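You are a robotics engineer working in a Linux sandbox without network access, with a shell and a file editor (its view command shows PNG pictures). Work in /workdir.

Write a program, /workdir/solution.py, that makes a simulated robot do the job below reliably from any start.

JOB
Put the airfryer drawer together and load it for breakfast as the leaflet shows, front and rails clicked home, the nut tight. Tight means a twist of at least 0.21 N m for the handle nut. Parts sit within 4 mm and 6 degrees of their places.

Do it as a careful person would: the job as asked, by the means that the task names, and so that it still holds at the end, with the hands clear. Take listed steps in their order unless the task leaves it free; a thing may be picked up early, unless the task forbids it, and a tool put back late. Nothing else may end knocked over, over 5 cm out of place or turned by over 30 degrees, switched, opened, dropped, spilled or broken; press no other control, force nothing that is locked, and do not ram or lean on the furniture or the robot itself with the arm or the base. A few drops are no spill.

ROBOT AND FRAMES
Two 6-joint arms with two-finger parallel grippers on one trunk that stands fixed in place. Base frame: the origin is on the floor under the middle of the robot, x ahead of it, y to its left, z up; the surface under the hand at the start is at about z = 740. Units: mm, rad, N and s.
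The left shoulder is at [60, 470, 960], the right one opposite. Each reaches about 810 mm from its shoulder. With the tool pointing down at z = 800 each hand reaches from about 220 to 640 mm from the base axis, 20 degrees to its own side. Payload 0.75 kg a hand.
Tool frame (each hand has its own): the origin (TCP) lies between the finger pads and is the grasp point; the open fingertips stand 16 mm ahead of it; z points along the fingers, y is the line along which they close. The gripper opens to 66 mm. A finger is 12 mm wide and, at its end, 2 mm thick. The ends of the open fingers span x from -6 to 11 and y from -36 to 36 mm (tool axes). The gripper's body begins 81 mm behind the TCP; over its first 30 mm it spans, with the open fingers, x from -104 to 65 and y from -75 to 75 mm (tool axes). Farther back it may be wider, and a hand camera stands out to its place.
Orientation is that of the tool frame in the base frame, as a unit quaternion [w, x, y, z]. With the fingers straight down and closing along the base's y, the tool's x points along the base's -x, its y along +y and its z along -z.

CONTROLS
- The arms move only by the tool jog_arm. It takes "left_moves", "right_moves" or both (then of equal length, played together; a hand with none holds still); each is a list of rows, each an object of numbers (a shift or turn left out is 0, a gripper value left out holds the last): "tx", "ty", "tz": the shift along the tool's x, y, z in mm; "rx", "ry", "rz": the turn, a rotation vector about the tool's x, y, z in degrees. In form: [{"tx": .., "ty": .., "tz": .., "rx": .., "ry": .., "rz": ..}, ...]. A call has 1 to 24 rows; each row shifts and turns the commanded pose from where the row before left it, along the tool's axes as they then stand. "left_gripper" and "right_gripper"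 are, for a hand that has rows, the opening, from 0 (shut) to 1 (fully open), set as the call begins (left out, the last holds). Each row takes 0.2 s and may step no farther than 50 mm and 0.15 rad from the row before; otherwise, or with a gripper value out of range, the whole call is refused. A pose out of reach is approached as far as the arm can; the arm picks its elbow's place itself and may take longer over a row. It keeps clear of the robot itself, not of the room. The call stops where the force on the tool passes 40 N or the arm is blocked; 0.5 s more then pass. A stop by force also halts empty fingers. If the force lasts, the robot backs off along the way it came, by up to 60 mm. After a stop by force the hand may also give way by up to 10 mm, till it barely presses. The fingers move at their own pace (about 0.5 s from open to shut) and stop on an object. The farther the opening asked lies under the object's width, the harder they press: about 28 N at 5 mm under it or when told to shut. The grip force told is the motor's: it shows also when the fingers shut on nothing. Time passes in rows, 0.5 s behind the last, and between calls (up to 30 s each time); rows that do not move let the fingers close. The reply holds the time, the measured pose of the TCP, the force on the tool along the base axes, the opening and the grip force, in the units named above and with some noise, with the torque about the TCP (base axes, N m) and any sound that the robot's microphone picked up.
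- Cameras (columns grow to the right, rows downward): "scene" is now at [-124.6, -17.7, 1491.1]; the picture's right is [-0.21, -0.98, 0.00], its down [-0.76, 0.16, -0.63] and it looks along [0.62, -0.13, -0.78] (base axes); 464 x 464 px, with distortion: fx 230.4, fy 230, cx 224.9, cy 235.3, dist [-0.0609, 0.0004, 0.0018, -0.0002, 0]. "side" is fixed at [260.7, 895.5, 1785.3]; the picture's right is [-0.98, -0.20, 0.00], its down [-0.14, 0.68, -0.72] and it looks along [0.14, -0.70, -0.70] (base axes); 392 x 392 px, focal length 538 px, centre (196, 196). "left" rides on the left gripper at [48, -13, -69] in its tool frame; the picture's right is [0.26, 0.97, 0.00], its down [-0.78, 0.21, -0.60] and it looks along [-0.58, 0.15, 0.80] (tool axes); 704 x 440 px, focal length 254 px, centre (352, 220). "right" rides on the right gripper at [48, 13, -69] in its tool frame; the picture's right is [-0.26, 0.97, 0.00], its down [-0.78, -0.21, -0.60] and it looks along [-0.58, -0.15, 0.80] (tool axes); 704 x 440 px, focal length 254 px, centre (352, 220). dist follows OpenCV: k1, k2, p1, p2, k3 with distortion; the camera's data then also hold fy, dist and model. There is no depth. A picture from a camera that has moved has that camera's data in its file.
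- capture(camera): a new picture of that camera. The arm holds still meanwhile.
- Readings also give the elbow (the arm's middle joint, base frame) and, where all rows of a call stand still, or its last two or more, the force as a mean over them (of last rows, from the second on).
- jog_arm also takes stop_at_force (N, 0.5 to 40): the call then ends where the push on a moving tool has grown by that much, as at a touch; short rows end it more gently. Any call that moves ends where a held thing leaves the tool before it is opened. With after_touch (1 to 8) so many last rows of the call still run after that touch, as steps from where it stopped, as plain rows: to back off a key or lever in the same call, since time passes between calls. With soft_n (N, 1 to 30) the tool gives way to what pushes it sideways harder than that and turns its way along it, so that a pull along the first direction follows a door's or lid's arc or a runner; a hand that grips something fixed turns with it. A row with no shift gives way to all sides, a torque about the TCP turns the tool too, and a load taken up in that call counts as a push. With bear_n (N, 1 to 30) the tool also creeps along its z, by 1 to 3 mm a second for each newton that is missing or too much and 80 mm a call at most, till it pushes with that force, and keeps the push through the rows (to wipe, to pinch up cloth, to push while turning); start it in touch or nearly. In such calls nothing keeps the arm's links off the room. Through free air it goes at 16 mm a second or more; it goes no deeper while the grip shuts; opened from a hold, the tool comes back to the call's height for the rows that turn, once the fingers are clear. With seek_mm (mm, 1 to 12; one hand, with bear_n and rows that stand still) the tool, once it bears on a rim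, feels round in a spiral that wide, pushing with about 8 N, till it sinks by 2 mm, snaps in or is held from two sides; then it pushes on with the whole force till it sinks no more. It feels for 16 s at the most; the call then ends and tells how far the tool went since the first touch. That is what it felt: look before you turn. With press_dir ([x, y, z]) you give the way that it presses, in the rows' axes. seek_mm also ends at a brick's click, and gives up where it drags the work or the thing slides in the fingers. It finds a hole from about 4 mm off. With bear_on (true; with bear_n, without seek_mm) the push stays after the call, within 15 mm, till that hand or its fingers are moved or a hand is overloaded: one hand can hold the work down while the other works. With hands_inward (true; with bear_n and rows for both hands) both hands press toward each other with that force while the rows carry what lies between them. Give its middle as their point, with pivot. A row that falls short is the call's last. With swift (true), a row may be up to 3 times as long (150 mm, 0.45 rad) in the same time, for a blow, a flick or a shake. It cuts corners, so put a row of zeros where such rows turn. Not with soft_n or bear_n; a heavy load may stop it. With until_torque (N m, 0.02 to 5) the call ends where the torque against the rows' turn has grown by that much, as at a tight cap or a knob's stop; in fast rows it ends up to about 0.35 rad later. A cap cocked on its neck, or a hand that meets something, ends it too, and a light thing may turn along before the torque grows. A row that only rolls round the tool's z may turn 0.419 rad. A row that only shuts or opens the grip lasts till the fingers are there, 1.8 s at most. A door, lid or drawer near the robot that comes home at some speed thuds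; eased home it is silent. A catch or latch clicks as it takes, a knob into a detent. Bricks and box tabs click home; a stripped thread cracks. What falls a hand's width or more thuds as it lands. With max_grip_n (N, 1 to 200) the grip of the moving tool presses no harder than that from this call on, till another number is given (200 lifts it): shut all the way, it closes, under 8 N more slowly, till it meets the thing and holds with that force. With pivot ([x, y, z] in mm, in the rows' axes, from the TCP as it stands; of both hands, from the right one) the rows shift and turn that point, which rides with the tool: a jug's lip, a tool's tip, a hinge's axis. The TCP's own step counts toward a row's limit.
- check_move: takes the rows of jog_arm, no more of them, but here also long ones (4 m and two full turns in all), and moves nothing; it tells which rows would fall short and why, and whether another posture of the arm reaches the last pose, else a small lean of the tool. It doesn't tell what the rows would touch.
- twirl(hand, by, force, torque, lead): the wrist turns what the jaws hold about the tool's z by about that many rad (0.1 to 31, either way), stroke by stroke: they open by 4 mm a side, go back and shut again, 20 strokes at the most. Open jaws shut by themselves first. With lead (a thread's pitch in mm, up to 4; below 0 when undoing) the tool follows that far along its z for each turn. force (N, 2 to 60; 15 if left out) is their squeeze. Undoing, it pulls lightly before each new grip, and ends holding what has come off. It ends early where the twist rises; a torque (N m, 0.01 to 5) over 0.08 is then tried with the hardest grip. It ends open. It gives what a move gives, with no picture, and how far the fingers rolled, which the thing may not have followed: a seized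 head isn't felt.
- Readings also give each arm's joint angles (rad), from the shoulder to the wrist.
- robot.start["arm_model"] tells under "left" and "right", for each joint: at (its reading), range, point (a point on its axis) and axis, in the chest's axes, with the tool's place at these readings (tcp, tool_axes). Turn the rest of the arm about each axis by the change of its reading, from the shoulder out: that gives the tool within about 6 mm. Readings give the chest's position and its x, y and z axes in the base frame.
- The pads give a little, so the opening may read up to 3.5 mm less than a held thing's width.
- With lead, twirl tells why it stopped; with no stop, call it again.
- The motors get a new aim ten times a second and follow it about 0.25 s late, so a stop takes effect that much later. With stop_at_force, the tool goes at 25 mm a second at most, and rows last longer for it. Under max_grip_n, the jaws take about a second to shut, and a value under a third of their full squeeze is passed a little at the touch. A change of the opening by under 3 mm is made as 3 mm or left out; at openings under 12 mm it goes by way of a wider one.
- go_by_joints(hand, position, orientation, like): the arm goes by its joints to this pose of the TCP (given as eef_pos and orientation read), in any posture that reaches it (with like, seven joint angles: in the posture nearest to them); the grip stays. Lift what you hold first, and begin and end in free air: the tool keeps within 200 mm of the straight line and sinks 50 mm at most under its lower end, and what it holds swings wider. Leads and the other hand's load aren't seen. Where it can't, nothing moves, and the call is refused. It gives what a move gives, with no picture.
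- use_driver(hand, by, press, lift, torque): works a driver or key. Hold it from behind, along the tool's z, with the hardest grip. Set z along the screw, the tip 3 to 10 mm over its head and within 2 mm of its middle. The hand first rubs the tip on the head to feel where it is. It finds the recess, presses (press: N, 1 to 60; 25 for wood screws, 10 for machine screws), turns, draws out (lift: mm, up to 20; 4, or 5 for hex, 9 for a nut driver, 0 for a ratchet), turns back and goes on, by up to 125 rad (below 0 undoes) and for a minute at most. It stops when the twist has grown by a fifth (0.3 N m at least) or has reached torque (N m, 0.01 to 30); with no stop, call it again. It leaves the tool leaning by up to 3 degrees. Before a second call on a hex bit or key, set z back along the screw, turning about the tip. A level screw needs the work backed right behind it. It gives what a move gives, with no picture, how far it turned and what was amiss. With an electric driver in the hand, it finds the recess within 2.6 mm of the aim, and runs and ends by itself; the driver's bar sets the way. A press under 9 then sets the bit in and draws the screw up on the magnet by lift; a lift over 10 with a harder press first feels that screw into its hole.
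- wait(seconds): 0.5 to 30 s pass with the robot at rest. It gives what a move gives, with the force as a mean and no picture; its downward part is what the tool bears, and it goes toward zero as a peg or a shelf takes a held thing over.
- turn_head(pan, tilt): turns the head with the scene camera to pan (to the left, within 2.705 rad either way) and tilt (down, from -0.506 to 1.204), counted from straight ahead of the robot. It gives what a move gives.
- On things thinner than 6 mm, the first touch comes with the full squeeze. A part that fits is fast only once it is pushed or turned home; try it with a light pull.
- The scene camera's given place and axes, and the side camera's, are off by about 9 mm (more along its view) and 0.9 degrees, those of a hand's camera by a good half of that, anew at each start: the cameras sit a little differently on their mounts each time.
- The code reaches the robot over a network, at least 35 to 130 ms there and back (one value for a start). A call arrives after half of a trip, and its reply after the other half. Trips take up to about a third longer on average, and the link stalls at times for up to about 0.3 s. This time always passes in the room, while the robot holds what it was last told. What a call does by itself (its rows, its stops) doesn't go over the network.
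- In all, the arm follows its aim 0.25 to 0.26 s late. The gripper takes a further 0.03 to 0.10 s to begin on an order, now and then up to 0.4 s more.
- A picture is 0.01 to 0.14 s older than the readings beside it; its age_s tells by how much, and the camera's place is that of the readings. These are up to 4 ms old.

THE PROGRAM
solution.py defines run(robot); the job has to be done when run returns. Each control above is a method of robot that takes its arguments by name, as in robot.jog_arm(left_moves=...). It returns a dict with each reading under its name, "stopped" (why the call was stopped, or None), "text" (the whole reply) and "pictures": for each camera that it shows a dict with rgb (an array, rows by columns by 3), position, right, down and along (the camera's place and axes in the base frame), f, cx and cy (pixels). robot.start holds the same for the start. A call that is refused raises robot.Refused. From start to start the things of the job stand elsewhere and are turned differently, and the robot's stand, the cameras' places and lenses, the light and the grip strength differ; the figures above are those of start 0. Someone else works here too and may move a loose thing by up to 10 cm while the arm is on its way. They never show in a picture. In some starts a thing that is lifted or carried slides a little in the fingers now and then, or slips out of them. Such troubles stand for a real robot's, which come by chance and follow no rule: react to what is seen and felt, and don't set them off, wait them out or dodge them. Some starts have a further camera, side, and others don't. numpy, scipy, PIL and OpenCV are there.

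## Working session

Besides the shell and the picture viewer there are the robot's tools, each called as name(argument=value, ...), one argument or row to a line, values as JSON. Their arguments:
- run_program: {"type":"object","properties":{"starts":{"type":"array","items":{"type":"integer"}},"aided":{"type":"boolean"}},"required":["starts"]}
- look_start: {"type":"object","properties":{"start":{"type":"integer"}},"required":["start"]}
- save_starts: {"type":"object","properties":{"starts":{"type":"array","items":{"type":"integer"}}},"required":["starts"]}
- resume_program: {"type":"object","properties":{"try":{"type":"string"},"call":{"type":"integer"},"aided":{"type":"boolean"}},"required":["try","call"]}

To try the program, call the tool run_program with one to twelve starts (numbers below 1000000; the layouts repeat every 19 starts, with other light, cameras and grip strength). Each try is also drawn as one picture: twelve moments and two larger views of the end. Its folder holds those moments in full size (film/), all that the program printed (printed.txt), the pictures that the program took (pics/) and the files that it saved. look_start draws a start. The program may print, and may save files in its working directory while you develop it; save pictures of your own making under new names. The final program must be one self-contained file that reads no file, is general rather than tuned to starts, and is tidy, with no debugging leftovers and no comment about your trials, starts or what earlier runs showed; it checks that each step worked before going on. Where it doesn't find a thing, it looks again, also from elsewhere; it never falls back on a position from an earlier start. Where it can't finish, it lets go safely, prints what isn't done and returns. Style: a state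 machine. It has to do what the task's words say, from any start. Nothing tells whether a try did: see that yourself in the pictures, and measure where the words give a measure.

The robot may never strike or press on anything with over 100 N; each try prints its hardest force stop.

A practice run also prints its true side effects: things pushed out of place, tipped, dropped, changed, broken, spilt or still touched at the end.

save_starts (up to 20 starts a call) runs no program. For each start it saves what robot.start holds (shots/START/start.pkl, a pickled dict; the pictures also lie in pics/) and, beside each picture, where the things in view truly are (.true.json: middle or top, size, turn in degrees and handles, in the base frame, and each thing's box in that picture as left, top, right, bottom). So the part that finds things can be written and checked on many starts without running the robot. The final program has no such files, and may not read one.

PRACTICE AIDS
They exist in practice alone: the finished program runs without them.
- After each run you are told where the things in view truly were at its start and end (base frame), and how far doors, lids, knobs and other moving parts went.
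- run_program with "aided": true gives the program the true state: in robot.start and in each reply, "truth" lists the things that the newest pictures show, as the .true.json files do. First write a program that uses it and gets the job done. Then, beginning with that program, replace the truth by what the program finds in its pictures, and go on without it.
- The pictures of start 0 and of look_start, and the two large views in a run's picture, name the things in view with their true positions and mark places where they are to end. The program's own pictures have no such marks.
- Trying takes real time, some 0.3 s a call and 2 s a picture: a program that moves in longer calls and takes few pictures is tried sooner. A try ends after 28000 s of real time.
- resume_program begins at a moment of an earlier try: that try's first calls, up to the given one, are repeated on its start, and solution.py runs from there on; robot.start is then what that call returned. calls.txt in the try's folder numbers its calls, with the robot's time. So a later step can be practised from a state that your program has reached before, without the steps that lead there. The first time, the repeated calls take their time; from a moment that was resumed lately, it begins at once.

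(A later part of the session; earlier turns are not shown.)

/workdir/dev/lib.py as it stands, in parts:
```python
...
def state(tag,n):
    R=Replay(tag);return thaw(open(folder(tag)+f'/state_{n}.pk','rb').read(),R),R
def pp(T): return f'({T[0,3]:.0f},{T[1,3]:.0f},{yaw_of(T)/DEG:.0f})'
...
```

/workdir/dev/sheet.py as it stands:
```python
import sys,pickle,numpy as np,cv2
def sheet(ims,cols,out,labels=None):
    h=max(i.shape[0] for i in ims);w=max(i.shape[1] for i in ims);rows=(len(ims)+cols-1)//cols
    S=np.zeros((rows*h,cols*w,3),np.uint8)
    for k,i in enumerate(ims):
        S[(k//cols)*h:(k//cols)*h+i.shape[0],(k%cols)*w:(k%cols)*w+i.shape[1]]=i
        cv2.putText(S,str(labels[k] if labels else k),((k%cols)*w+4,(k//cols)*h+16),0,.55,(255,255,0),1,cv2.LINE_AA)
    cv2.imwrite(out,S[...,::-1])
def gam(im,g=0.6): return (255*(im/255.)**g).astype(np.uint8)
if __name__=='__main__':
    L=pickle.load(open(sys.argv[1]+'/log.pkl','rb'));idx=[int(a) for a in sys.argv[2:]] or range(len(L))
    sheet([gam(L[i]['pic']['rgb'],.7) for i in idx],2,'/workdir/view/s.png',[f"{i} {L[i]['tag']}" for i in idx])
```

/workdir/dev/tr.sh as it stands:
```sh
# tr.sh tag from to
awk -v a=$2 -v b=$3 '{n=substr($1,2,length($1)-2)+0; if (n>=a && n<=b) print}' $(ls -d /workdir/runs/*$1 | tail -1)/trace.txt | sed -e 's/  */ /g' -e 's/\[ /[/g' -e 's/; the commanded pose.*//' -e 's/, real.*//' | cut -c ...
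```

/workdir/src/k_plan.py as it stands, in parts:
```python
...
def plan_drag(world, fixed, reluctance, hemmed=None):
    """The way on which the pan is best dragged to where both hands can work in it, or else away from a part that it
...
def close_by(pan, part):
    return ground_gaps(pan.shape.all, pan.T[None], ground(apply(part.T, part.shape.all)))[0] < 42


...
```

```bash
cd /workdir/dev; cat ../src/l_hands.py; cat ../src/j_grasp.py
```

```text
# ---------------------------------------------------------------- taking parts and setting them down

STANDOFF, NUT_SWING, NUT_OPENING, NUT_TIGHT, NUT_LIMIT, HANDLE_LEAD = 85., 14 * DEG, 36., .24, .34, 1 * DEG


class Worker(Mover):
    """A hand that takes parts and sets them down, watching them through its camera."""

    def __init__(self, world, hand):
        super().__init__(world, hand)
        self.mate, self.picture, self.seen, self.watching, self.frictions = None, None, {}, False, []

    # looking

    def look(self, thorough=False):
        """Takes a picture and fits all things to it; a loose part that doesn't show where it should is doubted.
        A thorough look first tries whether the pan, or the other hand's load, fits better a little way off."""
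        world = self.world
        self.picture = world.take(self.hand)
        self.seen = track(world, self.picture)
        if thorough:
            regain(world, self.picture, self.mate.hand, spread(6., 1.), .72)
            regain(world, self.picture, world.pan, spread((6., 6., 1.), (.2, .2, 2.)), .7)
            self.seen = track(world, self.picture)
        for part in world.parts:
            sightings = [sighting for thing, sighting in self.seen.items() if thing is part or thing.rides_on(part)]
            amount = sum(sighting.amount for sighting in sightings)
            if part.parent is None and amount > 20:
                part.doubted = sum(each.share * each.amount for each in sightings) < (FAIR if part.doubted else .3) * amount

    def look_both(self):
        if self.mate.watching:
            self.mate.look(thorough=True)
        self.look(thorough=True)

    def share(self, thing):
        return self.seen[thing].share if thing in self.seen else 0.

    def spot(self, part):
        """Makes sure of a part before the hand; a loose one may have been moved."""
        world = self.world
        self.look()
        if part.parent:
            sure = regain(world, self.picture, part, spread(4., 3.)) > .45
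        else:
            take_white(world, self.picture)
            sure = find(world, self.picture, part, part.middle, 120, max(FAIR, self.share(part) + .02)) or self.share(part) > .5
        part.doubted = not sure
        if not sure:
            raise Trouble(f'the {part.name} is not where it was')
        if not part.carried:
            weigh_ends(world, self.picture, part)

    def park(self):
        self.watching = False
        super().park()

    def watch(self, part, base):
        self.watching = super().watch(part, base)

    # holding

    def pinches(self, grasp):
        return max(1., grasp.width - 5) < self.arm.width < grasp.width + 3

    def check_hold(self, doubt=1.):
        """Makes sure that the part is still in the fingers, and sees how it sits there."""
        hand, part = self.hand, self.hand.held
        lever, before = part.local[:3, 3] - PAD, self.share(part)
        part.loosen(hinged(doubt * spread((1., .3, 1.), (2., 3., 1.)), lever))
        hand.catch_up(.15)
        self.look()
        share = self.share(part)
        if share < max(.62, before - .05):
            share = regain(self.world, self.picture, part, hinged(spread((4., .4, 7.), (4., 10., 2.)), lever))
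        if not self.pinches(hand.grasp) or share < .3:
            self.lose_hold()
            raise Trouble(f'the {part.name} has left the fingers')
        part.turn_like(hand.T @ inv(hand.grasp.T))

    def lose_hold(self):
        part = self.hand.held
        part.put(part.T, spread(4., 4.))
        part.found, part.votes, self.hand.held, self.hand.grasp = False, 0., None, None

    def approach(self, part, grasp, start):
        """Goes before a part that was at start, and tells whether it still is."""
        self.arm.grip(grasp.opening)
        self.travel(backed(start @ grasp.take, STANDOFF))
        self.spot(part)
        part.turn_like(start)
        return apart(part.T, start) < 12

    def close_on(self, part, grasp):
        hand = self.hand
        self.advance(backed(part.T @ grasp.take, 25), 10.)
        self.look()
        if part in self.seen and self.share(part) < .3:
            part.doubted = True
            raise Trouble(f'the {part.name} is no longer before the fingers')
        self.come_to(backed(part.T @ grasp.take, 20), 1.)
        self.advance(part.T @ grasp.take, 5.)
        self.come_to(part.T @ grasp.take, 1.2, 2)
        self.arm.grip(0, grasp.squeeze)
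        if not self.pinches(grasp):
            self.arm.grip(grasp.opening)
            part.doubted = True
            raise Trouble(f'the fingers did not get the {part.name}')
        if part.parent is None:
            part.came_from = at_rest(self.world, part)
        local = inv(hand.T) @ part.T
        point, R = apply(local, grasp.point) * [1, 0, 1], rot(np.cross(local[:3, :3] @ grasp.T[:3, 1], EY)) @ local[:3, :3]
        part.put(pose(point - R @ grasp.point, R), hinged(spread((1.5, .4, 1.5), (2., 3., 1.)), -R @ grasp.point), hand)
        hand.held, hand.grasp, part.seated, part.fast = part, grasp, False, False

    def advance(self, goal, step, settle=True):
        stopped = self.glide(goal, step, settle)
        if stopped:
            raise Trouble(f'the {self.arm.side} hand was stopped: {stopped}')

    def rise(self, or_leave=False):
        """Lifts the held part off what it lies on, or out of its seat. If it doesn't come, it may be left there."""
        part, start = self.hand.held, self.hand.T
        over_seat = part.seat.offset(part)[:3, 3]
        height = max(30., part.seat.entry + 15 - over_seat[2]) if np.linalg.norm(over_seat[:2]) < 30 else 30.
        stopped = self.glide(lifted(start, height), 6.)
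        if stopped and or_leave and self.pinches(self.hand.grasp):
            self.feel_down()
            self.arm.grip(self.hand.grasp.release)
            self.lose_hold()
            self.world.pan.doubted = True
        if stopped:
            raise Trouble(f'the {self.arm.side} hand was stopped in lifting: {stopped}')
        self.check_hold()

    def drag(self, poses):
        """Slides the held pan through poses in short steps, and leaves off if it strays from them."""
        world, pan = self.world, self.hand.held
        way = [at_rest(world, pan), *poses]
        steps = [blend(A, B, share) for A, B in zip(way, way[1:]) for share in np.linspace(0, 1, int(apart(A, B) / 21) + 2)[1:]]
        for k, T in enumerate(steps + steps[-1:] * 3):
            self.advance(self.towing(T), 7., settle=False)
            lever = pan.local[:3, 3] - PAD
            swivel = np.c_[hinged(spread(1., 1.), lever), hinged(5 * DEG, lever)[:, 3:] @ self.hand.T[2, :3]]
            pan.loosen(swivel)
            self.look()
            regain(world, self.picture, pan, swivel, .7)
            off = apart(at_rest(world, pan), T)
            if off > 24 or (off < 4 and k + 1 >= len(steps)):
                break

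    def towing(self, T):
        """The tool's pose that takes the held pan to T. It swivels in the fingers, so they turn ahead by as much if they can."""
        hand, grasp = self.hand, self.hand.grasp
        swivel = rotvec(hand.T[:3, :3] @ (at_rest(self.world, hand.held) @ grasp.T)[:3, :3].T)[2]
        tools = np.array([lifted(T @ pose(grasp.point, rz(turn)) @ pose(-grasp.point) @ grasp.T, 1.)
                          for turn in np.linspace(np.clip(swivel, -22 * DEG, 22 * DEG), 0, 5)])
        return tools[np.argmax(np.isfinite(strain(hand, tools)))]

    def tool_for(self, T):
        return T @ inv(self.hand.held.local)

    def reaches_seat(self):
        """Whether the arm can bring the part to its seat as it now sits in the fingers."""
        seat = self.hand.held.seat
        tools = [self.tool_for(lifted(seat.T, height)) for height in (0, seat.entry + 5)]
        return all(self.arm.reaches(T, self.hand.joints_for(T)) for T in tools)

    def carry(self, T):
        self.travel(self.tool_for(T))
        self.check_hold(.4)

    def line_up(self, target, within=1.2, tries=3):
        """Brings the held part to a pose that is told anew after each look; tells how far off it stays, its height counting less."""
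        part = self.hand.held
        for _ in range(tries):
            self.come_to(self.tool_for(target()), .9 * within, 3)
            if self.mate.watching:
                self.mate.look()
            self.check_hold(.15)
            off = apart(lifted(part.T, .7 * (target()[2, 3] - part.T[2, 3])), target())
            if off < within:
                break
        return off

    def lower(self, T):
        self.advance(self.tool_for(T), 3., settle=False)

    def sink(self):
        """Lowers the held part into its seat in short steps, until it stays behind. Once it is in, it draws a loose base along."""
        part = self.hand.held
        seat, bias = part.seat, self.arm.bias.copy()
        for height in np.arange(seat.height(part) - 3, -7, -3):
            self.lower(lifted(seat.T if height > seat.entry - 7 else seat.goal, height))
            behind = seat.height(part) - height
            if behind < 1.5:
                bias = self.arm.bias.copy()
            elif behind > 3.5:
                break
        self.arm.bias = bias
        self.touched(.5)

    def press(self, force, **how):
        self.arm.bear(force, self.hand.T[:3, :3].T @ -UP, **how)
        self.touched(1.)

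    def perched(self):
        """If the held part is a rail with one end up on a lug of the pan, toward which end it slopes down; else 0."""
        part = self.hand.held
        offset = part.seat.offset(part)
        slope = rotvec(offset[:3, :3])[1] / DEG
        return np.sign(slope) * (part in self.world.rails and offset[2, 3] > 2 and abs(slope) > .7)

    def edge_over(self):
        """Takes the weight off a perched rail, and slides it until its low end bears against the other lug."""
        rail, way, bias = self.hand.held, self.perched(), self.arm.bias.copy()
        offset = rail.seat.offset(rail)
        steps = [pose((along, 0, 3.), offset[:3, :3]) for along in np.linspace(offset[0, 3], 6 * way, 4)]
        for step in steps + [pose((5 * way, 0, 1.)), pose((4 * way, 0, -1.))]:
            self.lower(rail.seat.T @ step)
            self.arm.bias = bias.copy()
        self.touched(1.)

    def holds_fast(self):
        """Pulls lightly at the held part, and tells whether the pan comes along. If so, it sets them down again."""
        world, part, start, bias = self.world, self.hand.held, self.hand.T, self.arm.bias.copy()
        self.mate.watch(part, world.pan)
        self.look_both()
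        self.glide(lifted(start, 15), 4.)
        self.arm.bias = bias.copy()
        watcher = self.mate if self.mate.watching else self
        regain(world, world.take(watcher.hand), world.pan, spread((3., 3., 7.), (2.5, 2.5, 1.)))
        fast = abs(part.seat.height(part)) < 5.5
        if fast:
            self.glide(start, 4.)
            self.arm.bias = bias
        world.pan.put(at_rest(world, world.pan), resting_doubt(world, world.pan, world.pan.T))
        self.look_both()
        return fast

    def touched(self, share):
        """The held part has borne on its base, which may have given way; looks how they stand now."""
        world, base = self.world, self.hand.held.seat.base
        world.pan.loosen(share * spread((3., 3., 0), (0, 0, 1.5)))
        if base is world.plate:
            base.loosen(spread((2., 2., 0), (0, 0, 1.)))
            for mould in world.moulds:
                if mould.parent is base:
                    mould.loosen(spread((.7, .7, 0), 0))
        self.check_hold()
        if self.mate.watching:
            self.mate.look(thorough=True)

    def feel_down(self):
        """Lowers the held part until it meets something."""
        part = self.hand.held
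        self.glide(lifted(self.hand.T, TABLE_TOP - apply(part.T, part.shape.all)[:, 2].min()), 4., False, stop_at_force=8.)

    def let_go(self):
        """Opens the fingers as far as they have room, and tells where the part was then. If they meet something, they ease off."""
        world, hand, grasp, part = self.world, self.hand, self.hand.grasp, self.hand.held
        T, width = part.T, max(grasp.release, self.arm.width)
        near = world.obstacles(but=[hand]) + [(part.shape, T)] * (not grasp.inside)
        while width + 3 <= min(OPEN, grasp.width + (18 if grasp.inside else 30)) and all(
                world.clear(hand_bodies(backed(hand.T, way), width + 3), near, 2.5) for way in (0, 25, 50)):
            width += 3
        self.arm.grip(width)
        if self.arm.width < width - 3:
            self.arm.grip(max(self.arm.width - 4, grasp.width + 3))
        hand.held = hand.grasp = None
        hand.catch_up(.1)
        return T

    def put_down(self):
        """Leaves the held part standing where it is. The front tips easily, so it is let go by steps."""
        part = self.hand.held
        for spare in (4, 8, 12) if part is self.world.front else ():
            self.arm.grip(self.hand.grasp.width + spare)
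        self.let_go()
        T = at_rest(self.world, part)
        part.put(T, resting_doubt(self.world, part, T))
        self.withdraw()

    def withdraw(self, way=60.):
        """Draws the fingers back; if they catch, it shuts them a little for that."""
        goal = backed(self.hand.T, way)
        if 'force' in (self.glide(goal, 10.) or ''):
            self.world.pan.doubted = True
            self.arm.grip(self.arm.width - 4)
            self.advance(goal, 5.)

    def rock_back(self, front, poke):
        """Presses down the foot of a front that lies on its face, until it falls back to lean on its boss."""
        self.advance(backed(poking(front.T, poke)[0], 20), 10.)
        self.look()
        self.arm.grip(0, 10.)
        self.come_to(backed(poking(front.T, poke)[0], 12), 1.)
        front.doubted, front.detours = True, front.detours + 1
        for T in poking(front.T, poke):
            self.advance(T, 4., settle=False)
        self.advance(lifted(self.hand.T, 90), 10.)

    # turning the nut

    def centre_on_nut(self, way):
        """Looks at the nut, and puts the open fingers about it for a stroke."""
        world = self.world
        world.pan.loosen(spread((1.5, 1.5, .1), (.1, .1, .7)))
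        world.nut.loosen(spread((.15, .15, .7), .3))
        world.handle.loosen(spread((.1, .1, .4), (.4, .8, 1.5)))
        self.look()
        if self.share(world.nut) < .55 and regain(world, self.picture, world.nut, spread((1.5, 1.5, 3.), 1.)) < .3:
            raise Trouble('the nut is not between the fingers')
        self.come_to(self.nut_grip(way), 1.)

    def nut_grip(self, way):
        nut = self.world.nut
        return nut_grips(pose(nut.T[:3, 3], nut.seat.T[:3, :3]))[way] @ pose(R=rz(-NUT_SWING))

    def stroke(self, way, firm):
        """Turns the nut by one short stroke, and tells the twist that it bore. A light stroke slips on a nut that is down."""
        arm, swing = self.arm, 2 * NUT_SWING
        stopped = arm.roll(0, 200., 4, swing, 10, until_torque=NUT_LIMIT) if firm else arm.roll(0, 15., 5, swing, 2)
        if stopped:
            arm.grip(NUT_OPENING)
            self.centre_on_nut(way)
            return NUT_LIMIT * ('torque' in stopped)
        twist = arm.twist
        if arm.roll(NUT_OPENING, 200., 2, -swing, 2):
            raise Trouble('the fingers caught beside the nut')
        self.frictions.append(-arm.twist)
        return twist - np.mean(self.frictions)

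    def stroke_back(self):
        for width, swing in ((NUT_OPENING, 2 * NUT_SWING), (0, -2 * NUT_SWING), (NUT_OPENING, 0)):
            if self.arm.roll(width, 200., 4, swing, 4):
                raise Trouble('the fingers caught in undoing the nut')

    def draw_straight(self, grasp):
        """Shuts the fingers about the end of the handle where that should be, a little ahead as the nut will take it along."""
        world, handle = self.world, self.world.handle

        def turn():
            return handle.T @ pose(R=rz(HANDLE_LEAD - yaw_of(handle.local))) @ inv(handle.T)

        self.advance(backed(turn() @ handle.T @ grasp.T, 20), 10.)
        self.advance(turn() @ handle.T @ grasp.T, 5.)
        self.come_to(turn() @ handle.T @ grasp.T, 1.)
        self.arm.grip(0, 10.)
        for _ in range(3):
            world.pan.loosen(spread((1.5, 1.5, .1), (.1, .1, .7)))
            handle.loosen(spread((.7, .7, .4), (.8, .8, 3.)))
            self.look(thorough=True)
            if abs(HANDLE_LEAD - yaw_of(handle.local)) < 1.3 * DEG:
                break
            self.come_to(turn() @ self.hand.T, .8, 2)
        self.arm.grip(grasp.opening)
        self.withdraw()
# ---------------------------------------------------------------- ways to hold the parts

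PAD = np.array([1.5, 0., 10.])


class Grasp:
    """The tool's pose in a part's frame, with the pads on point and closing along across.

    The fingers lean by tilt from the direction toward; they open by spare to take the part, and by slack at the least
    to let it go. Only some grasps serve to put the part into its seat; some have one finger inside the part, and in some
    the fingertips bear on a step of it. Some take the part askew about its x, and it turns straight as they shut."""

    def __init__(self, point, across, toward, tilt, width, spare, cost=0., squeeze=200., seats=True, inside=False, bears=False,
                 askew=0., slack=9.):
        along = rot(across * tilt * DEG) @ toward
        R = np.c_[np.cross(across, along), across, along]
        self.T, self.point = pose(point - R @ PAD, R), np.array(point, float)
        self.take = pose(self.point) @ pose(R=rx(askew * DEG)) @ pose(-self.point) @ self.T
        self.width, self.opening, self.squeeze, self.seats = width, min(OPEN, width + spare), squeeze, seats
        self.release, self.inside, self.bears, self.tilt = width + slack, inside, bears, tilt
        self.cost = cost + (tilt / 40) ** 2 + abs(askew) / 15


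def pinches(points, directions, width, spare, toward=(-UP,), most=50, cost=lambda point: 0., **how):
    return [Grasp(point, k * across, way, tilt, width, spare, cost(point), **how) for point in points for across in directions
            for way in toward for k in (1, -1) for tilt in range(-most, most + 1, 10)]


AROUND = [rz(a * DEG) @ EX for a in range(0, 180, 15)]
HANDLE_END = pinches([(68, 0, 10)], [EY], 24.4, 18, cost=lambda p: 1.5, seats=False)
POKES = pinches([(-9.8, 0, 10)], [EY, UP], 0., 30, [ry(-10 * DEG) @ EX], 20)
GRASPS = {
    'pan': (pinches([(x, k * 78.5, 64) for x in (0, -50, 50) for k in (1, -1)], [EY], 3., 22, cost=lambda p: abs(p[0]) / 80)
            + pinches([(k * 93.5, y, 64) for y in (0, -40, 40) for k in (1, -1)], [EX], 3., 22, cost=lambda p: abs(p[1]) / 80)),
    'front': (pinches([(0, y, 76) for y in (0, -20, 20)], [EX], 19.6, 14, cost=lambda p: abs(p[1]) / 20, slack=6.)
              + pinches([(25, 0, 34)], [EY], 27., 16, [ry(-15 * DEG) @ -EX], seats=False)),
    'handle': [grasp for askew in (0, -18, 18) for grasp in
               pinches([(32, 0, 9), (32, 0, 13)], [EY], 24.4, 16, cost=lambda p: (p[2] - 9) / 6, askew=askew)] + HANDLE_END,
    'nut': pinches([(0, 0, 10)], AROUND, 29.4, 16, most=30),
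    'plate': pinches([(0, 0, 39)], [EX], 7.8, 20) + pinches([(0, 0, 39)], [EY], 29.2, 18, cost=lambda p: .3),
    'mould': [grasp for a in range(0, 360, 15) for R in [rz(a * DEG)] for grasp in
              pinches([R @ (21.1, 0, 33)], [R @ ry(6 * DEG) @ EX], 4., 16, [R @ ry(6 * DEG) @ -UP], 30, inside=True)],
    'rail': (pinches([(x, 0, 11) for x in (0, -40, 40)], [EY], 11., 16, cost=lambda p: abs(p[0]) / 25)
             + pinches([(0, 0, 14)], [EY], 11., 9, cost=lambda p: 1.)
             + pinches([(0, 0, 24.5)], [EY], 3.8, 14, cost=lambda p: 2.5, bears=True)
             + [grasp for k in (1, -1) for grasp in
                pinches([(x, k * 2.5, 13) for x in (0, -40, 40)], [UP], 26., 14, [-k * EY], 40, seats=False)]),
    'spit': pinches([(0, y, .5) for y in (0, -20, 20)], [EX], 22., 10, cost=lambda p: abs(p[1]) / 20, squeeze=4.)}


def strain(hand, T):
    """How awkward it is for a hand to be at each of many poses; infinite where it can't."""
    arm = hand.arm
    q = arm.solve(T) - hand.known.x[hand.offset]
    span, trunk = np.maximum(arm.span(q), arm.stretch(T) - 4), np.full(T.shape[:-2], np.inf)
    usable = (span < REACH - 5) & np.all((q > JOINT_LOW + .1) & (q < JOINT_HIGH - .1), -1)
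    near = usable & (np.minimum(T[..., 0, 3], T[..., 0, 3] - 170 * T[..., 0, 2]) < 320)
    trunk[near] = arm.trunk_gap(T[near])
    cost = ((np.maximum(0, span - 540) / 50) ** 2 + (np.maximum(0, span - 570) / 12) ** 2 + (np.maximum(0, 30 - trunk) / 12) ** 2
            + (q[..., 3] / 1.5) ** 2 + (q[..., 5] / 2.8) ** 4 + (np.maximum(0, .6 - q[..., 4]) / .3) ** 2)
    return np.where(usable & (trunk > 0), cost + 2 * hand.misgivings(T), np.inf)


def backed(T, way):
    return T @ pose((0, 0, -way))
```

resume_program(
  try="050_start404",
  call=132,
  aided=true,
)

```text
start 404: the program ran to its end; ended at 2448 s after 1274 calls; force stops 0; side effects: none; picture: runs/051_start404/film.png
truly, at the start (base frame, mm): fryer pan middle [538.0, -15.0, 789.0], turned 178.0 degrees; drawer handle middle [437.0, -258.0, 757.0], turned -4.0 degrees; crisper plate middle [570.0, 361.0, 769.0], turned -29.0 degrees; teal egg mould middle [466.0, 156.0, 768.0], turned -66.0 degrees; orange egg mould middle [325.0, 323.0, 768.0], turned 121.0 degrees; orange egg mould middle [401.0, 306.0, 768.0], turned -91.0 degrees; teal egg mould middle [402.0, 386.0, 768.0], turned -91.0 degrees; sausage spit middle [476.0, -304.0, 763.0], turned -91.0 degrees; sausage spit middle [475.0, -344.0, 763.0], turned -91.0 degrees; sausage spit middle [475.0, -384.0, 763.0], turned -91.0 degrees; sausage spit middle [474.0, -424.0, 763.0], turned -91.0 degrees; drawer front middle [541.0, -204.0, 790.0], turned -91.0 degrees; handle nut middle [330.0, -175.0, 755.0], turned 89.0 degrees; notched rail middle [408.0, 1.0, 761.0], turned -91.0 degrees; notched rail middle [343.0, 5.0, 753.0], turned -90.0 degrees; white kitchen board middle [482.0, -20.0, 755.0], turned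 -91.0 degrees
truly, at the end (base frame, mm): fryer pan middle [398.0, 53.0, 789.0], turned -178.0 degrees; drawer handle middle [242.0, 48.0, 812.0], turned 179.0 degrees; crisper plate middle [411.0, 52.0, 777.0], turned -178.0 degrees; teal egg mould middle [457.0, 18.0, 772.0], turned -47.0 degrees; orange egg mould middle [454.0, 90.0, 772.0], turned 32.0 degrees; orange egg mould middle [367.0, 15.0, 772.0], turned -55.0 degrees; teal egg mould middle [364.0, 87.0, 772.0], turned -101.0 degrees; sausage spit middle [390.0, 56.0, 832.0], turned -178.0 degrees; sausage spit middle [430.0, 60.0, 832.0], turned -178.0 degrees; sausage spit middle [470.0, 60.0, 832.0], turned -178.0 degrees; sausage spit middle [350.0, 57.0, 832.0], turned -178.0 degrees; drawer front middle [288.0, 49.0, 800.0], turned -178.0 degrees; handle nut middle [276.0, 48.0, 828.0], turned 18.0 degrees; notched rail middle [412.0, -26.0, 827.0], turned -178.0 degrees; notched rail middle [407.0, 131.0, 827.0], turned -178.0 degrees
[135] decide: there is no way to put the front in
[1405] The drawer is put together and loaded.
JUDGE 14/14 seen, worst 2.1 
calls 1406 clock 2448 real 1806 cpu 206 troubles 1
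```

```bash
cd /workdir/dev; sh tr.sh 051_start404 130 330 170 | head -90; sed -n 128,152p ../src/m_job.py
```

```text
[132] == search front (0 s
[135] look r board:0.83/64 pan:0.69/54 front:0.06/53 plate:0.83/32 spit:0.81/27 handle:0.81/38 rail:0.74/53 
[135] !! decide: there is no way to put the front in
[135] == recover (296 s
[135] == arrange (296 s
[135] == drag (296 s
[139] look r pan:0.77/42 front:0.73/26 spit:0.82/26 spit:0.84/29 spit:0.82/30 handle:0.72/47 rail:0.79/67 
[141] look r pan:0.76/34 front:0.68/28 handle:0.73/53 rail:0.78/61 
[148] closed 2.7 [-1. 0. -0.2] rot[-0. -0. -0.]
[150] look r pan:0.65/18 handle:0.73/49 rail:0.77/57 grip [-1. 0.2 -0.1] rot[0.2 -0.1 0.4] w2.9
[152] look r pan:0.70/18 handle:0.75/44 rail:0.78/57 grip [-1. 0.4 -0. ] rot[0.2 -0.1 -0.2] w2.9
[154] look r pan:0.73/19 handle:0.77/33 rail:0.78/62 grip [-1. 0.3 -0. ] rot[0.2 -0.1 -0.8] w2.9
[156] look r pan:0.73/20 handle:0.77/33 rail:0.78/63 grip [-1. 0.3 -0.1] rot[0.2 -0.1 -1. ] w2.9
[158] == search pan (333 s
[163] look l board:0.85/35 pan:0.82/83 plate:0.81/32 rail:0.70/37 
[163] == arrange (346 s
[163] == fetch teal mould cost 0.4 left tilt -10 at [5.5 -20.4 33. ] to [600.7 169.2] (346 s
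[166] look l pan:0.60/26 plate:0.78/80 mould:0.68/59 rail:0.68/70 
[168] look l plate:0.81/31 mould:0.75/68 rail:0.64/65 
[174] closed 3.2 [-1.1 0. 0.5] rot[0. -0.2 -0. ]
[176] look l pan:0.57/28 plate:0.77/38 mould:0.72/69 rail:0.63/71 grip [0.1 -0.3 -0.1] rot[0.2 -0.9 0.4] w3.0
[176] == set_down teal mould (373 s
[178] look l plate:0.77/70 mould:0.73/66 grip [0.1 -0.3 -0. ] rot[0.2 -0.9 -0. ] w3.2
[180] look l plate:0.77/50 mould:0.75/66 grip [0.1 -0.3 -0. ] rot[0.3 -0.9 0.1] w3.0
[184] look l plate:0.76/86 mould:0.69/61 
[184] == arrange (386 s
[184] == drag (386 s
[188] look l board:0.77/26 pan:0.66/77 rail:0.74/30 
[190] look l pan:0.70/63 rail:0.74/31 
[195] closed 2.7 [-1.1 0. -0.2] rot[0. -0. -0.]
[197] look l pan:0.72/34 grip [-1.4 1.4 -0.2] rot[1.6 -1.1 -0.7] w2.9
[199] look l pan:0.79/38 grip [-2.2 1. 1.8] rot[1.3 -0.5 -0.7] w2.9
[201] look l pan:0.78/33 grip [-2.3 1.2 1.6] rot[1.8 -0.3 -0.5] w2.9
[203] look l pan:0.79/36 grip [-2.1 1. 1.6] rot[1.6 -0.5 -0.1] w2.9
[205] look l pan:0.80/36 grip [-1.8 1.2 1.8] rot[1.3 -1. -0.2] w2.9
[207] == search pan (421 s
[210] look l board:0.83/36 pan:0.77/85 plate:0.74/63 handle:0.77/26 rail:0.74/41 
[210] == arrange (428 s
[210] == drag (428 s
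[213] look l board:0.84/33 pan:0.82/86 handle:0.76/27 rail:0.73/45 
[215] look l pan:0.74/61 handle:0.76/26 rail:0.74/48 
[220] closed 2.9 [0.6 0. -0.5] rot[0. 0.1 -0. ]
[222] look l pan:0.74/35 grip [0.1 0.6 -0.6] rot[0.6 0.2 -0.1] w2.9
[224] look l pan:0.76/34 grip [0.7 0.7 -0.6] rot[0.9 -0.5 0.1] w2.9
[226] look l pan:0.80/33 grip [1.1 1.1 -1. ] rot[1.2 -1. 0.2] w2.9
[228] == search pan (456 s
[231] look l board:0.83/28 pan:0.83/84 plate:0.80/65 rail:0.79/43 
[231] == arrange (462 s
[231] == drag (462 s
[234] look l board:0.78/36 pan:0.72/80 rail:0.74/40 
[236] look l pan:0.75/63 rail:0.75/42 
[242] closed 2.7 [-0.3 -0. -0.4] rot[-0. -0. 0.]
[244] look l pan:0.73/34 grip [-0.8 -1.8 0.6] rot[-0.6 -0.1 0.3] w2.9
[246] look l pan:0.73/38 grip [-1.1 -1.8 1.2] rot[-0.8 0.4 0.5] w2.9
[248] look l pan:0.72/37 grip [-1.5 -1.7 2. ] rot[-0.8 0.5 -0. ] w2.9
[250] == search pan (495 s
[253] look l board:0.63/49 pan:0.76/86 plate:0.76/64 handle:0.77/26 rail:0.75/41 
[253] == arrange (502 s
[253] == drag (502 s
[256] look l pan:0.83/80 handle:0.75/29 rail:0.72/45 
[258] look l pan:0.75/65 handle:0.76/30 rail:0.73/48 
[265] closed 2.7 [-0. 0. -0.4] rot[0. -0. 0.]
[267] look l pan:0.74/34 grip [0.3 0.7 -0.5] rot[0.9 -1. -0.9] w2.9
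[269] look l pan:0.79/34 grip [-0.2 0.7 -0.3] rot[0.9 -0.1 -1.5] w2.9
[271] look l pan:0.77/34 grip [-0.1 0.9 -0.4] rot[1.1 0.1 -2. ] w2.9
[273] look l pan:0.78/34 grip [-0.2 0.7 -0.1] rot[1. 0.3 -2.3] w3.0
[275] == search pan (533 s
[278] look l board:0.79/35 pan:0.78/86 plate:0.75/69 rail:0.73/40 rail:0.68/26 
[278] == arrange (540 s
[278] == drag (540 s
[281] look l board:0.84/28 pan:0.83/80 handle:0.74/30 rail:0.74/43 
[283] look l pan:0.76/63 handle:0.78/29 rail:0.74/45 
[288] closed 2.7 [-0.4 -0. -0. ] rot[-0. 0.1 -0. ]
[290] look l pan:0.72/34 grip [-0.6 -1.9 1. ] rot[-0.7 0.1 0.9] w2.9
[292] look l pan:0.73/37 grip [-0.8 -2.1 0.9] rot[-0.8 0.5 1.6] w2.9
[294] look l pan:0.72/35 grip [-1.2 -2.2 1.3] rot[-1.1 0.9 2.3] w3.0
[296] look l pan:0.74/35 grip [-0.8 -2.1 1.5] rot[-0.9 0.9 3.4] w3.2
[298] == search pan (571 s
[301] look l board:0.84/34 pan:0.83/85 plate:0.76/61 rail:0.76/42 
[301] == arrange (578 s
[301] == drag (578 s
[304] look l pan:0.71/81 handle:0.76/30 rail:0.73/45 
[306] look l pan:0.75/64 handle:0.77/29 rail:0.74/48 
[314] closed 2.7 [0.1 0. -0.6] rot[0. -0. 0.]
[316] look l pan:0.79/34 grip [0.4 0.7 -0.6] rot[0.8 0.4 -0.2] w2.9
[318] look l pan:0.77/34 grip [-0.3 0.8 -0.4] rot[0.9 0. -0.1] w2.9
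[320] look l pan:0.75/34 grip [-0.2 1. -0.3] rot[1.3 -0.1 0.2] w2.9
[322] == search pan (609 s
[325] look l board:0.82/28 pan:0.82/86 plate:0.80/66 rail:0.78/43 
[325] == arrange (616 s
            return self.arrange
        if world.nut.seated and not world.nut_tight and self.strokes < MOST_STROKES:
            return self.reach_nut
        if part is None:
            return self.inspect
        if not part.found:
            return self.finish
        self.plan = plan_fitting(world, part) or plan_making_room(world, part)
        if self.plan is None:
            self.arranged, part.stuck = False, part.stuck + 1
            raise Trouble(f'there is no way to put the {part.name} in')
        return self.fetch

    def think_again(self):
        """Plans anew for a part that is still held after some trouble; if it keeps missing, it is taken afresh."""
        world, part = self.world, self.holder.hand.held
        fitting = self.arranged and part is self.next_part() and part.misses < MOST_MISSES
        self.plan = plan_fitting(world, part) if fitting else None
        self.plan = self.plan or plan_clearing(world, part, [world.pan.T] if self.arranged else self.way)
        if self.plan is None:
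            raise Trouble(f'there is no place for the {part.name}')
        return self.deliver

    def arrange(self):
        """Clears the way of the pan, and drags it to where both hands can work in it. A part that it hems in is freed first."""
```

View /workdir/runs/051_start404/film.png

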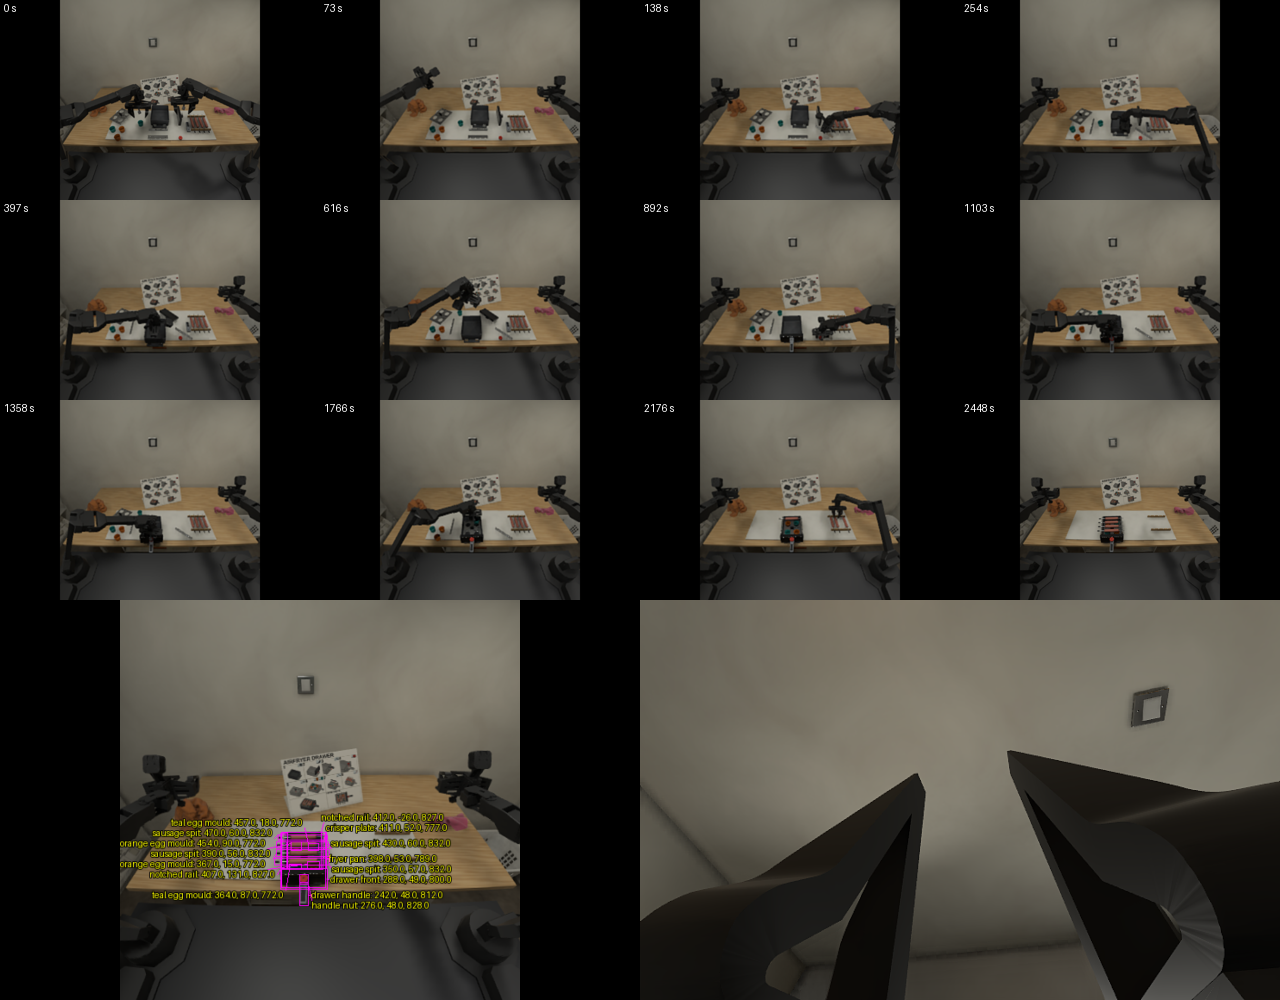

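```bash
cd /workdir/dev; sh tr.sh 051_start404 325 440 170 | head -60; cat lib.py | head -60; cat drags.py
```

```text
[325] look l board:0.82/28 pan:0.82/86 plate:0.80/66 rail:0.78/43 
[325] == arrange (616 s
[325] == fetch front cost 0.3 right tilt -20 at [-9.8 0. 10. ] to [515. -58.] (616 s
[330] look r pan:0.69/39 front:0.84/58 
[332] look r pan:0.64/34 front:0.85/71 
[343] == search front (660 s
[346] look r board:0.85/63 front:0.17/58 rail:0.77/54 
[346] == fetch front cost 7.6 right tilt -30 at [0. 0. 76.] to [540.2 -184.2] (666 s
[349] look r board:0.85/26 pan:0.67/33 front:0.79/76 plate:0.79/36 
[351] look r pan:0.67/34 front:0.82/78 plate:0.79/27 
[357] closed 19.4 [-0.6 0. -0.5] rot[0. -0.2 0. ]
[359] look r pan:0.72/32 front:0.73/77 plate:0.81/37 grip [0.4 0.1 -1.5] rot[-0.7 -0.3 0.8] w19.4
[359] == set_down front (691 s
[362] look r front:0.80/65 spit:0.83/27 spit:0.83/30 spit:0.83/44 handle:0.70/51 grip [-0.2 0.1 -1.2] rot[0.3 -0.6 0.2] w19.4
[366] look r front:0.76/76 spit:0.82/26 spit:0.82/27 spit:0.83/43 handle:0.70/52 grip [-0.3 0.2 -1. ] rot[0.7 -0.5 -0.1] w19.4
[373] look r board:0.84/32 front:0.78/73 spit:0.83/26 spit:0.84/41 spit:0.83/49 handle:0.73/59 
[373] == fetch front cost 2.8 right tilt -10 at [0. 0. 76.] final (714 s
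[377] look r board:0.84/39 pan:0.80/31 front:0.84/76 handle:0.77/49 rail:0.79/43 
[379] look r board:0.82/28 pan:0.80/35 front:0.80/101 handle:0.71/56 rail:0.83/27 
[386] closed 19.4 [0.3 -0. -0.1] rot[-0. -0.1 0. ]
[388] look r board:0.84/29 front:0.76/99 handle:0.73/53 rail:0.83/45 grip [1.7 0.3 -1.5] rot[0.4 0.2 0.3] w19.4
[388] == fit_in front (741 s
[391] look r front:0.77/93 seat [19.3 3.3 47.6] rot[-0.3 -0.3 0.8] grip [1.8 0.2 -1.5] rot[0.3 0.2 0.2] w19.4
[394] look l pan:0.73/87 front:0.71/57 handle:0.72/26 rail:0.72/30 rail:0.74/67 seat [18.3 1.5 46.9] rot[-0. 0.8 0.4]
[395] look r front:0.75/96 seat [17.1 3.1 42.8] rot[-0.8 1.2 0.7] grip [2. 0.2 -1.3] rot[0.2 -0.1 0.1] w19.4
[395] == insert (757 s
[397] look l pan:0.64/87 front:0.67/41 handle:0.71/26 rail:0.74/30 rail:0.72/67 seat [1. -0.8 33.2] rot[0.7 -0.3 -0.2]
[398] look r front:0.76/97 seat [0.6 -2. 33. ] rot[0.5 -0.2 -0.3] grip [2. 0.1 -1.3] rot[0.2 -0.1 0.2] w19.4
[402] look l pan:0.63/88 front:0.68/41 handle:0.72/26 rail:0.73/30 rail:0.74/66 seat [0.3 2.2 29.5] rot[0.4 -0.1 0. ]
[403] look r front:0.77/97 seat [0.6 2.4 29.9] rot[0.4 -0.2 -0.2] grip [2. 0.1 -1.3] rot[0.2 -0. 0.3] w19.4
[406] look l pan:0.64/87 front:0.67/41 handle:0.72/26 rail:0.73/30 rail:0.74/66 seat [0.4 1.8 30.3] rot[0.3 -0.2 0.1]
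[407] look r front:0.76/96 seat [0.7 1.7 30.7] rot[0.3 -0.1 -0. ] grip [2.1 0.1 -1.2] rot[0.2 -0.1 0.3] w19.4
[410] sink 28:1.4,-0.3,1.0 25:1.4,-1.4,2.8 22:2.2,-3.1,4.4
[411] look r front:0.76/97 seat [1.6 -2. 26.5] rot[-0. 0.2 0.1] grip [2.4 -0.1 -0.8] rot[-0. -0.5 0.2] w19.4
[412] look l pan:0.65/88 front:0.70/40 handle:0.72/26 rail:0.73/30 rail:0.74/66 seat [1.3 -2.5 26.8] rot[-0.1 0. 0. ]
[413] == insert (780 s
[415] look l pan:0.65/87 front:0.68/40 handle:0.72/26 rail:0.73/30 rail:0.73/66 seat [-0.2 0.4 29.7] rot[0.2 -0.3 -0.1]
[416] look r front:0.76/99 seat [-0.1 -0.3 29.3] rot[0.1 -0.2 -0.1] grip [2.4 -0.1 -0.8] rot[-0. -0.6 0.1] w19.4
[419] sink 26:0.6,-0.9,2.0 23:1.6,-2.5,2.3 20:2.0,-2.2,3.6
[420] look r front:0.77/99 seat [1.2 -2. 23.7] rot[-0.1 -0.1 0.1] grip [2.5 -0.1 -0.6] rot[-0. -0.9 0.1] w19.4
[421] look l pan:0.64/87 front:0.70/40 handle:0.73/26 rail:0.73/30 rail:0.73/66 seat [1. -1.7 23.8] rot[-0.1 -0.2 -0.1]
[422] jog_arm: stopped in row 8 (right hand): it sank and bears again, or is held from two sides
[422] seek [[0.5, -0.6, -1.3]]
[424] look r front:0.72/98 seat [2.3 5.9 3.9] rot[-0. 0.2 0.4] grip [3. -0.1 0. ] rot[0.6 -2.7 0. ] w19.5
[425] look l pan:0.67/87 front:0.64/34 handle:0.73/26 rail:0.73/30 rail:0.73/65 seat [1.8 -1.1 1.3] rot[-0.4 0.5 -0.1]
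[425] == push_home (796 s
[425] == release (796 s
[427] == check (802 s
[428] look l pan:0.72/87 front:0.72/45 handle:0.72/26 rail:0.73/30 rail:0.73/65 
[429] look r pan:0.76/54 front:0.80/87 
[429] sits front [0.7 -0.6 0.8] rot[0. 0.6 0.3]
[429] == fetch handle cost 0.4 right tilt 0 at [32. 0. 9.] final (802 s
[434] look r board:0.84/31 spit:0.82/34 spit:0.83/38 spit:0.82/58 spit:0.84/33 handle:0.76/76 
[436] look r spit:0.79/30 spit:0.81/37 spit:0.81/56 handle:0.74/105 
[439] closed 23.8 [-1.2 0. -1.1] rot[0. -0.4 -0. ]
import glob,sys,pickle,time,json
sys.path.insert(0,'/workdir/dev')
for _f in sorted(glob.glob('/workdir/src/*.py')): exec(compile(open(_f).read(),_f,'exec'),globals())
from sheet import sheet,gam
np.set_printoptions(precision=2,suppress=True,linewidth=170)
def overlay(w,pic,z=1,ctr=None,size=None,g=.7,fingers=False,things=None):
    im=gam(pic.rgb,g);size=size or tuple(int(v*z) for v in pic.size);ctr=pic.size/2-.5 if ctr is None else ctr;o=np.array(size)/2-.5-z*np.array(ctr)
    im=cv2.warpAffine(im,np.array([[z,0,o[0]],[0,z,o[1]]],float),size,flags=cv2.INTER_CUBIC);C=inv(pic.camera.T)
    for t in (w.things if things is None else things):
        e=w.in_view(pic,t)
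        if not len(e): continue
        for p in pic.project(apply(C@t.T,e.point)): cv2.circle(im,tuple(((p*z+o)*16).astype(int)),12,(0,255,0),-1,cv2.LINE_AA,4)
    if fingers:
        for h in w.hands.values():
            if h.camera is pic.camera:
                for s,T in h.bodies()[:2]:
                    X=apply(C@T,s.skin)
                    for p in pic.project(X[X[:,2]>5]): cv2.circle(im,tuple((np.clip(p*z+o,-99,3000)*16).astype(int)),12,(255,0,255),-1,cv2.LINE_AA,4)
    return im
exec(open('/workdir/dev/t_log.py').read())
np.set_printoptions(precision=2,suppress=True,linewidth=170)
def folder(tag): return sorted(glob.glob(f'/workdir/runs/*{tag}'))[-1]
def load(tag):
    f=open(folder(tag)+'/log.pk','rb');L=[]
    while True:
        try: L.append(pickle.load(f))
        except Exception: return L
def truth_of(start):
    out={}
    for c in ('scene','side','left','right'):
        try: T=json.load(open(f'/workdir/shots/{start%19}/pics/000_{c}.true.json'))['things']
        except Exception: continue
        for t in T: out[t['name'],tuple(t['centre'])]=t
    return list(out.values())
class Replay:
    Refused=ValueError
    def __init__(s,tag): s.log=load(tag);s.start=s.log[0][3];s.k=0
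    def set(s,r): s.r=dict(r,pictures={k:dict(v,rgb=cv2.imdecode(v['rgb'],1)) for k,v in r['pictures'].items()});return list(r['pictures'])[0]
    def until_capture(s,w):
        while True:
            s.k+=1
            if s.k>=len(s.log): return None
            n,c,a,r,S=s.log[s.k]
            if c=='capture': return s.set(r)
            for a in w.rig.arms.values(): a.read(r)
    def capture(s,camera): return s.r
    def captures(s): return [e[0] for e in s.log if e[1]=='capture']
    def at(s,n):
        """World as it was before capture n, and that picture."""
        e=[e for e in s.log if e[0]==n and e[1]=='capture'][0];s.job=thaw(e[4],s);w=s.job.world;name=s.set(e[3])
        return w,w.take(w.hands.get(name))
def state(tag,n):
    R=Replay(tag);return thaw(open(folder(tag)+f'/state_{n}.pk','rb').read(),R),R
def pp(T): return f'({T[0,3]:.0f},{T[1,3]:.0f},{yaw_of(T)/DEG:.0f})'
def true_at(R,n,name):
    return [(e[0],t['centre'],t['yaw'],t['tilt']) for e in R.log if e[0]==n for t in e[3].get('truth',[]) if t['name']==TN[name]]
from lib import *
import re
class Dummy: Refused=ValueError
for run in sys.argv[1:]:
  for d in sorted(glob.glob(f'/workdir/runs/{run}*/trace.txt')):
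    tag=d.split('/')[-2];S=[(int(m[1]),m[2]) for m in re.finditer(r'\[(\d+)\] == (\w+)',open(d).read())]
    R=None
    for k,(n,name) in enumerate(S):
        if name!='drag': continue
        nxt=[m for m,nm in S[k+1:] if nm in('arrange','fetch')]
        if not nxt or S[k+1][1]!='search': continue
        R=R or Replay(tag)
        g=lambda n:thaw(open(folder(tag)+f'/state_{n}.pk','rb').read(),R).world
        a,b,c=g(n),g(S[k+1][0]),g(nxt[0])
        cs=box(-95,118,-80,80,0,1);dev=np.linalg.norm((apply(b.pan.T,cs)-apply(c.pan.T,cs))[:,:2],axis=1).max()
        print(tag[-3:],n,pp(a.pan.T),pp(b.pan.T),pp(c.pan.T),f'go {np.linalg.norm((b.pan.T-a.pan.T)[:2,3]):.0f} turn {wrap(yaw_of(b.pan.T)-yaw_of(a.pan.T))/DEG:.0f} lag {wrap(yaw_of(c.pan.T)-yaw_of(b.pan.T))/DEG:.0f} dev {dev:.0f}')
```

```bash
cd /workdir/dev; export OMP_NUM_THREADS=1 OPENBLAS_NUM_THREADS=1 PYTHONPATH=.:$PYTHONPATH; python3 drags.py 051; cat > tmp.py <<'E'
from lib import *
for n in (163,210,231,253,278,301,325):
    job,R=state('051_start404',n);w=job.world
    print(n,job.state.__name__,pp(w.pan.T),'front',pp(w.front.T),w.front.stuck,job.drags,close_by(w.pan,w.front),'way',len(job.way),pp(job.way[-1]))
    way,b=plan_drag(w,job.fixed,job.reluctance)
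    print('   ->',len(way),pp(way[-1]),[x.name for x in b])
E
python3 tmp.py
```

```text
404 135 (433,-5,178) (381,23,179) (394,16,178) go 59 turn 1 lag -1 dev 18
404 184 (393,15,178) (443,42,179) (434,37,179) go 56 turn 1 lag -0 dev 10
404 210 (434,37,179) (415,39,179) (419,40,180) go 19 turn 0 lag 1 dev 5
404 231 (419,40,180) (449,48,180) (439,39,179) go 31 turn 0 lag -1 dev 15
404 253 (439,39,179) (446,68,-179) (437,59,179) go 30 turn 2 lag -2 dev 18
404 278 (437,59,179) (434,33,178) (443,43,-180) go 26 turn -0 lag 2 dev 18
404 301 (443,43,-180) (415,39,179) (425,46,-179) go 28 turn -1 lag 2 dev 15
163 decide (394,16,178) front (537,-81,133) 1 2 False way 3 (393,15,178)
   -> 3 (434,36,178) ['teal mould']
210 decide (434,37,179) front (537,-81,132) 1 3 True way 3 (433,35,178)
   -> 1 (434,37,179) []
231 decide (419,40,180) front (537,-81,133) 1 4 False way 2 (414,37,179)
   -> 2 (439,40,180) []
253 decide (439,39,179) front (537,-81,133) 1 5 True way 2 (439,40,180)
   -> 1 (439,39,179) []
278 decide (437,59,179) front (537,-81,133) 1 6 False way 2 (439,59,179)
   -> 2 (437,39,179) []
301 decide (443,43,-180) front (537,-81,133) 1 7 True way 2 (437,39,179)
   -> 1 (443,43,-180) []
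325 decide (425,46,-179) front (536,-81,133) 1 8 False way 2 (423,43,-180)
   -> 2 (425,26,-179) []
```

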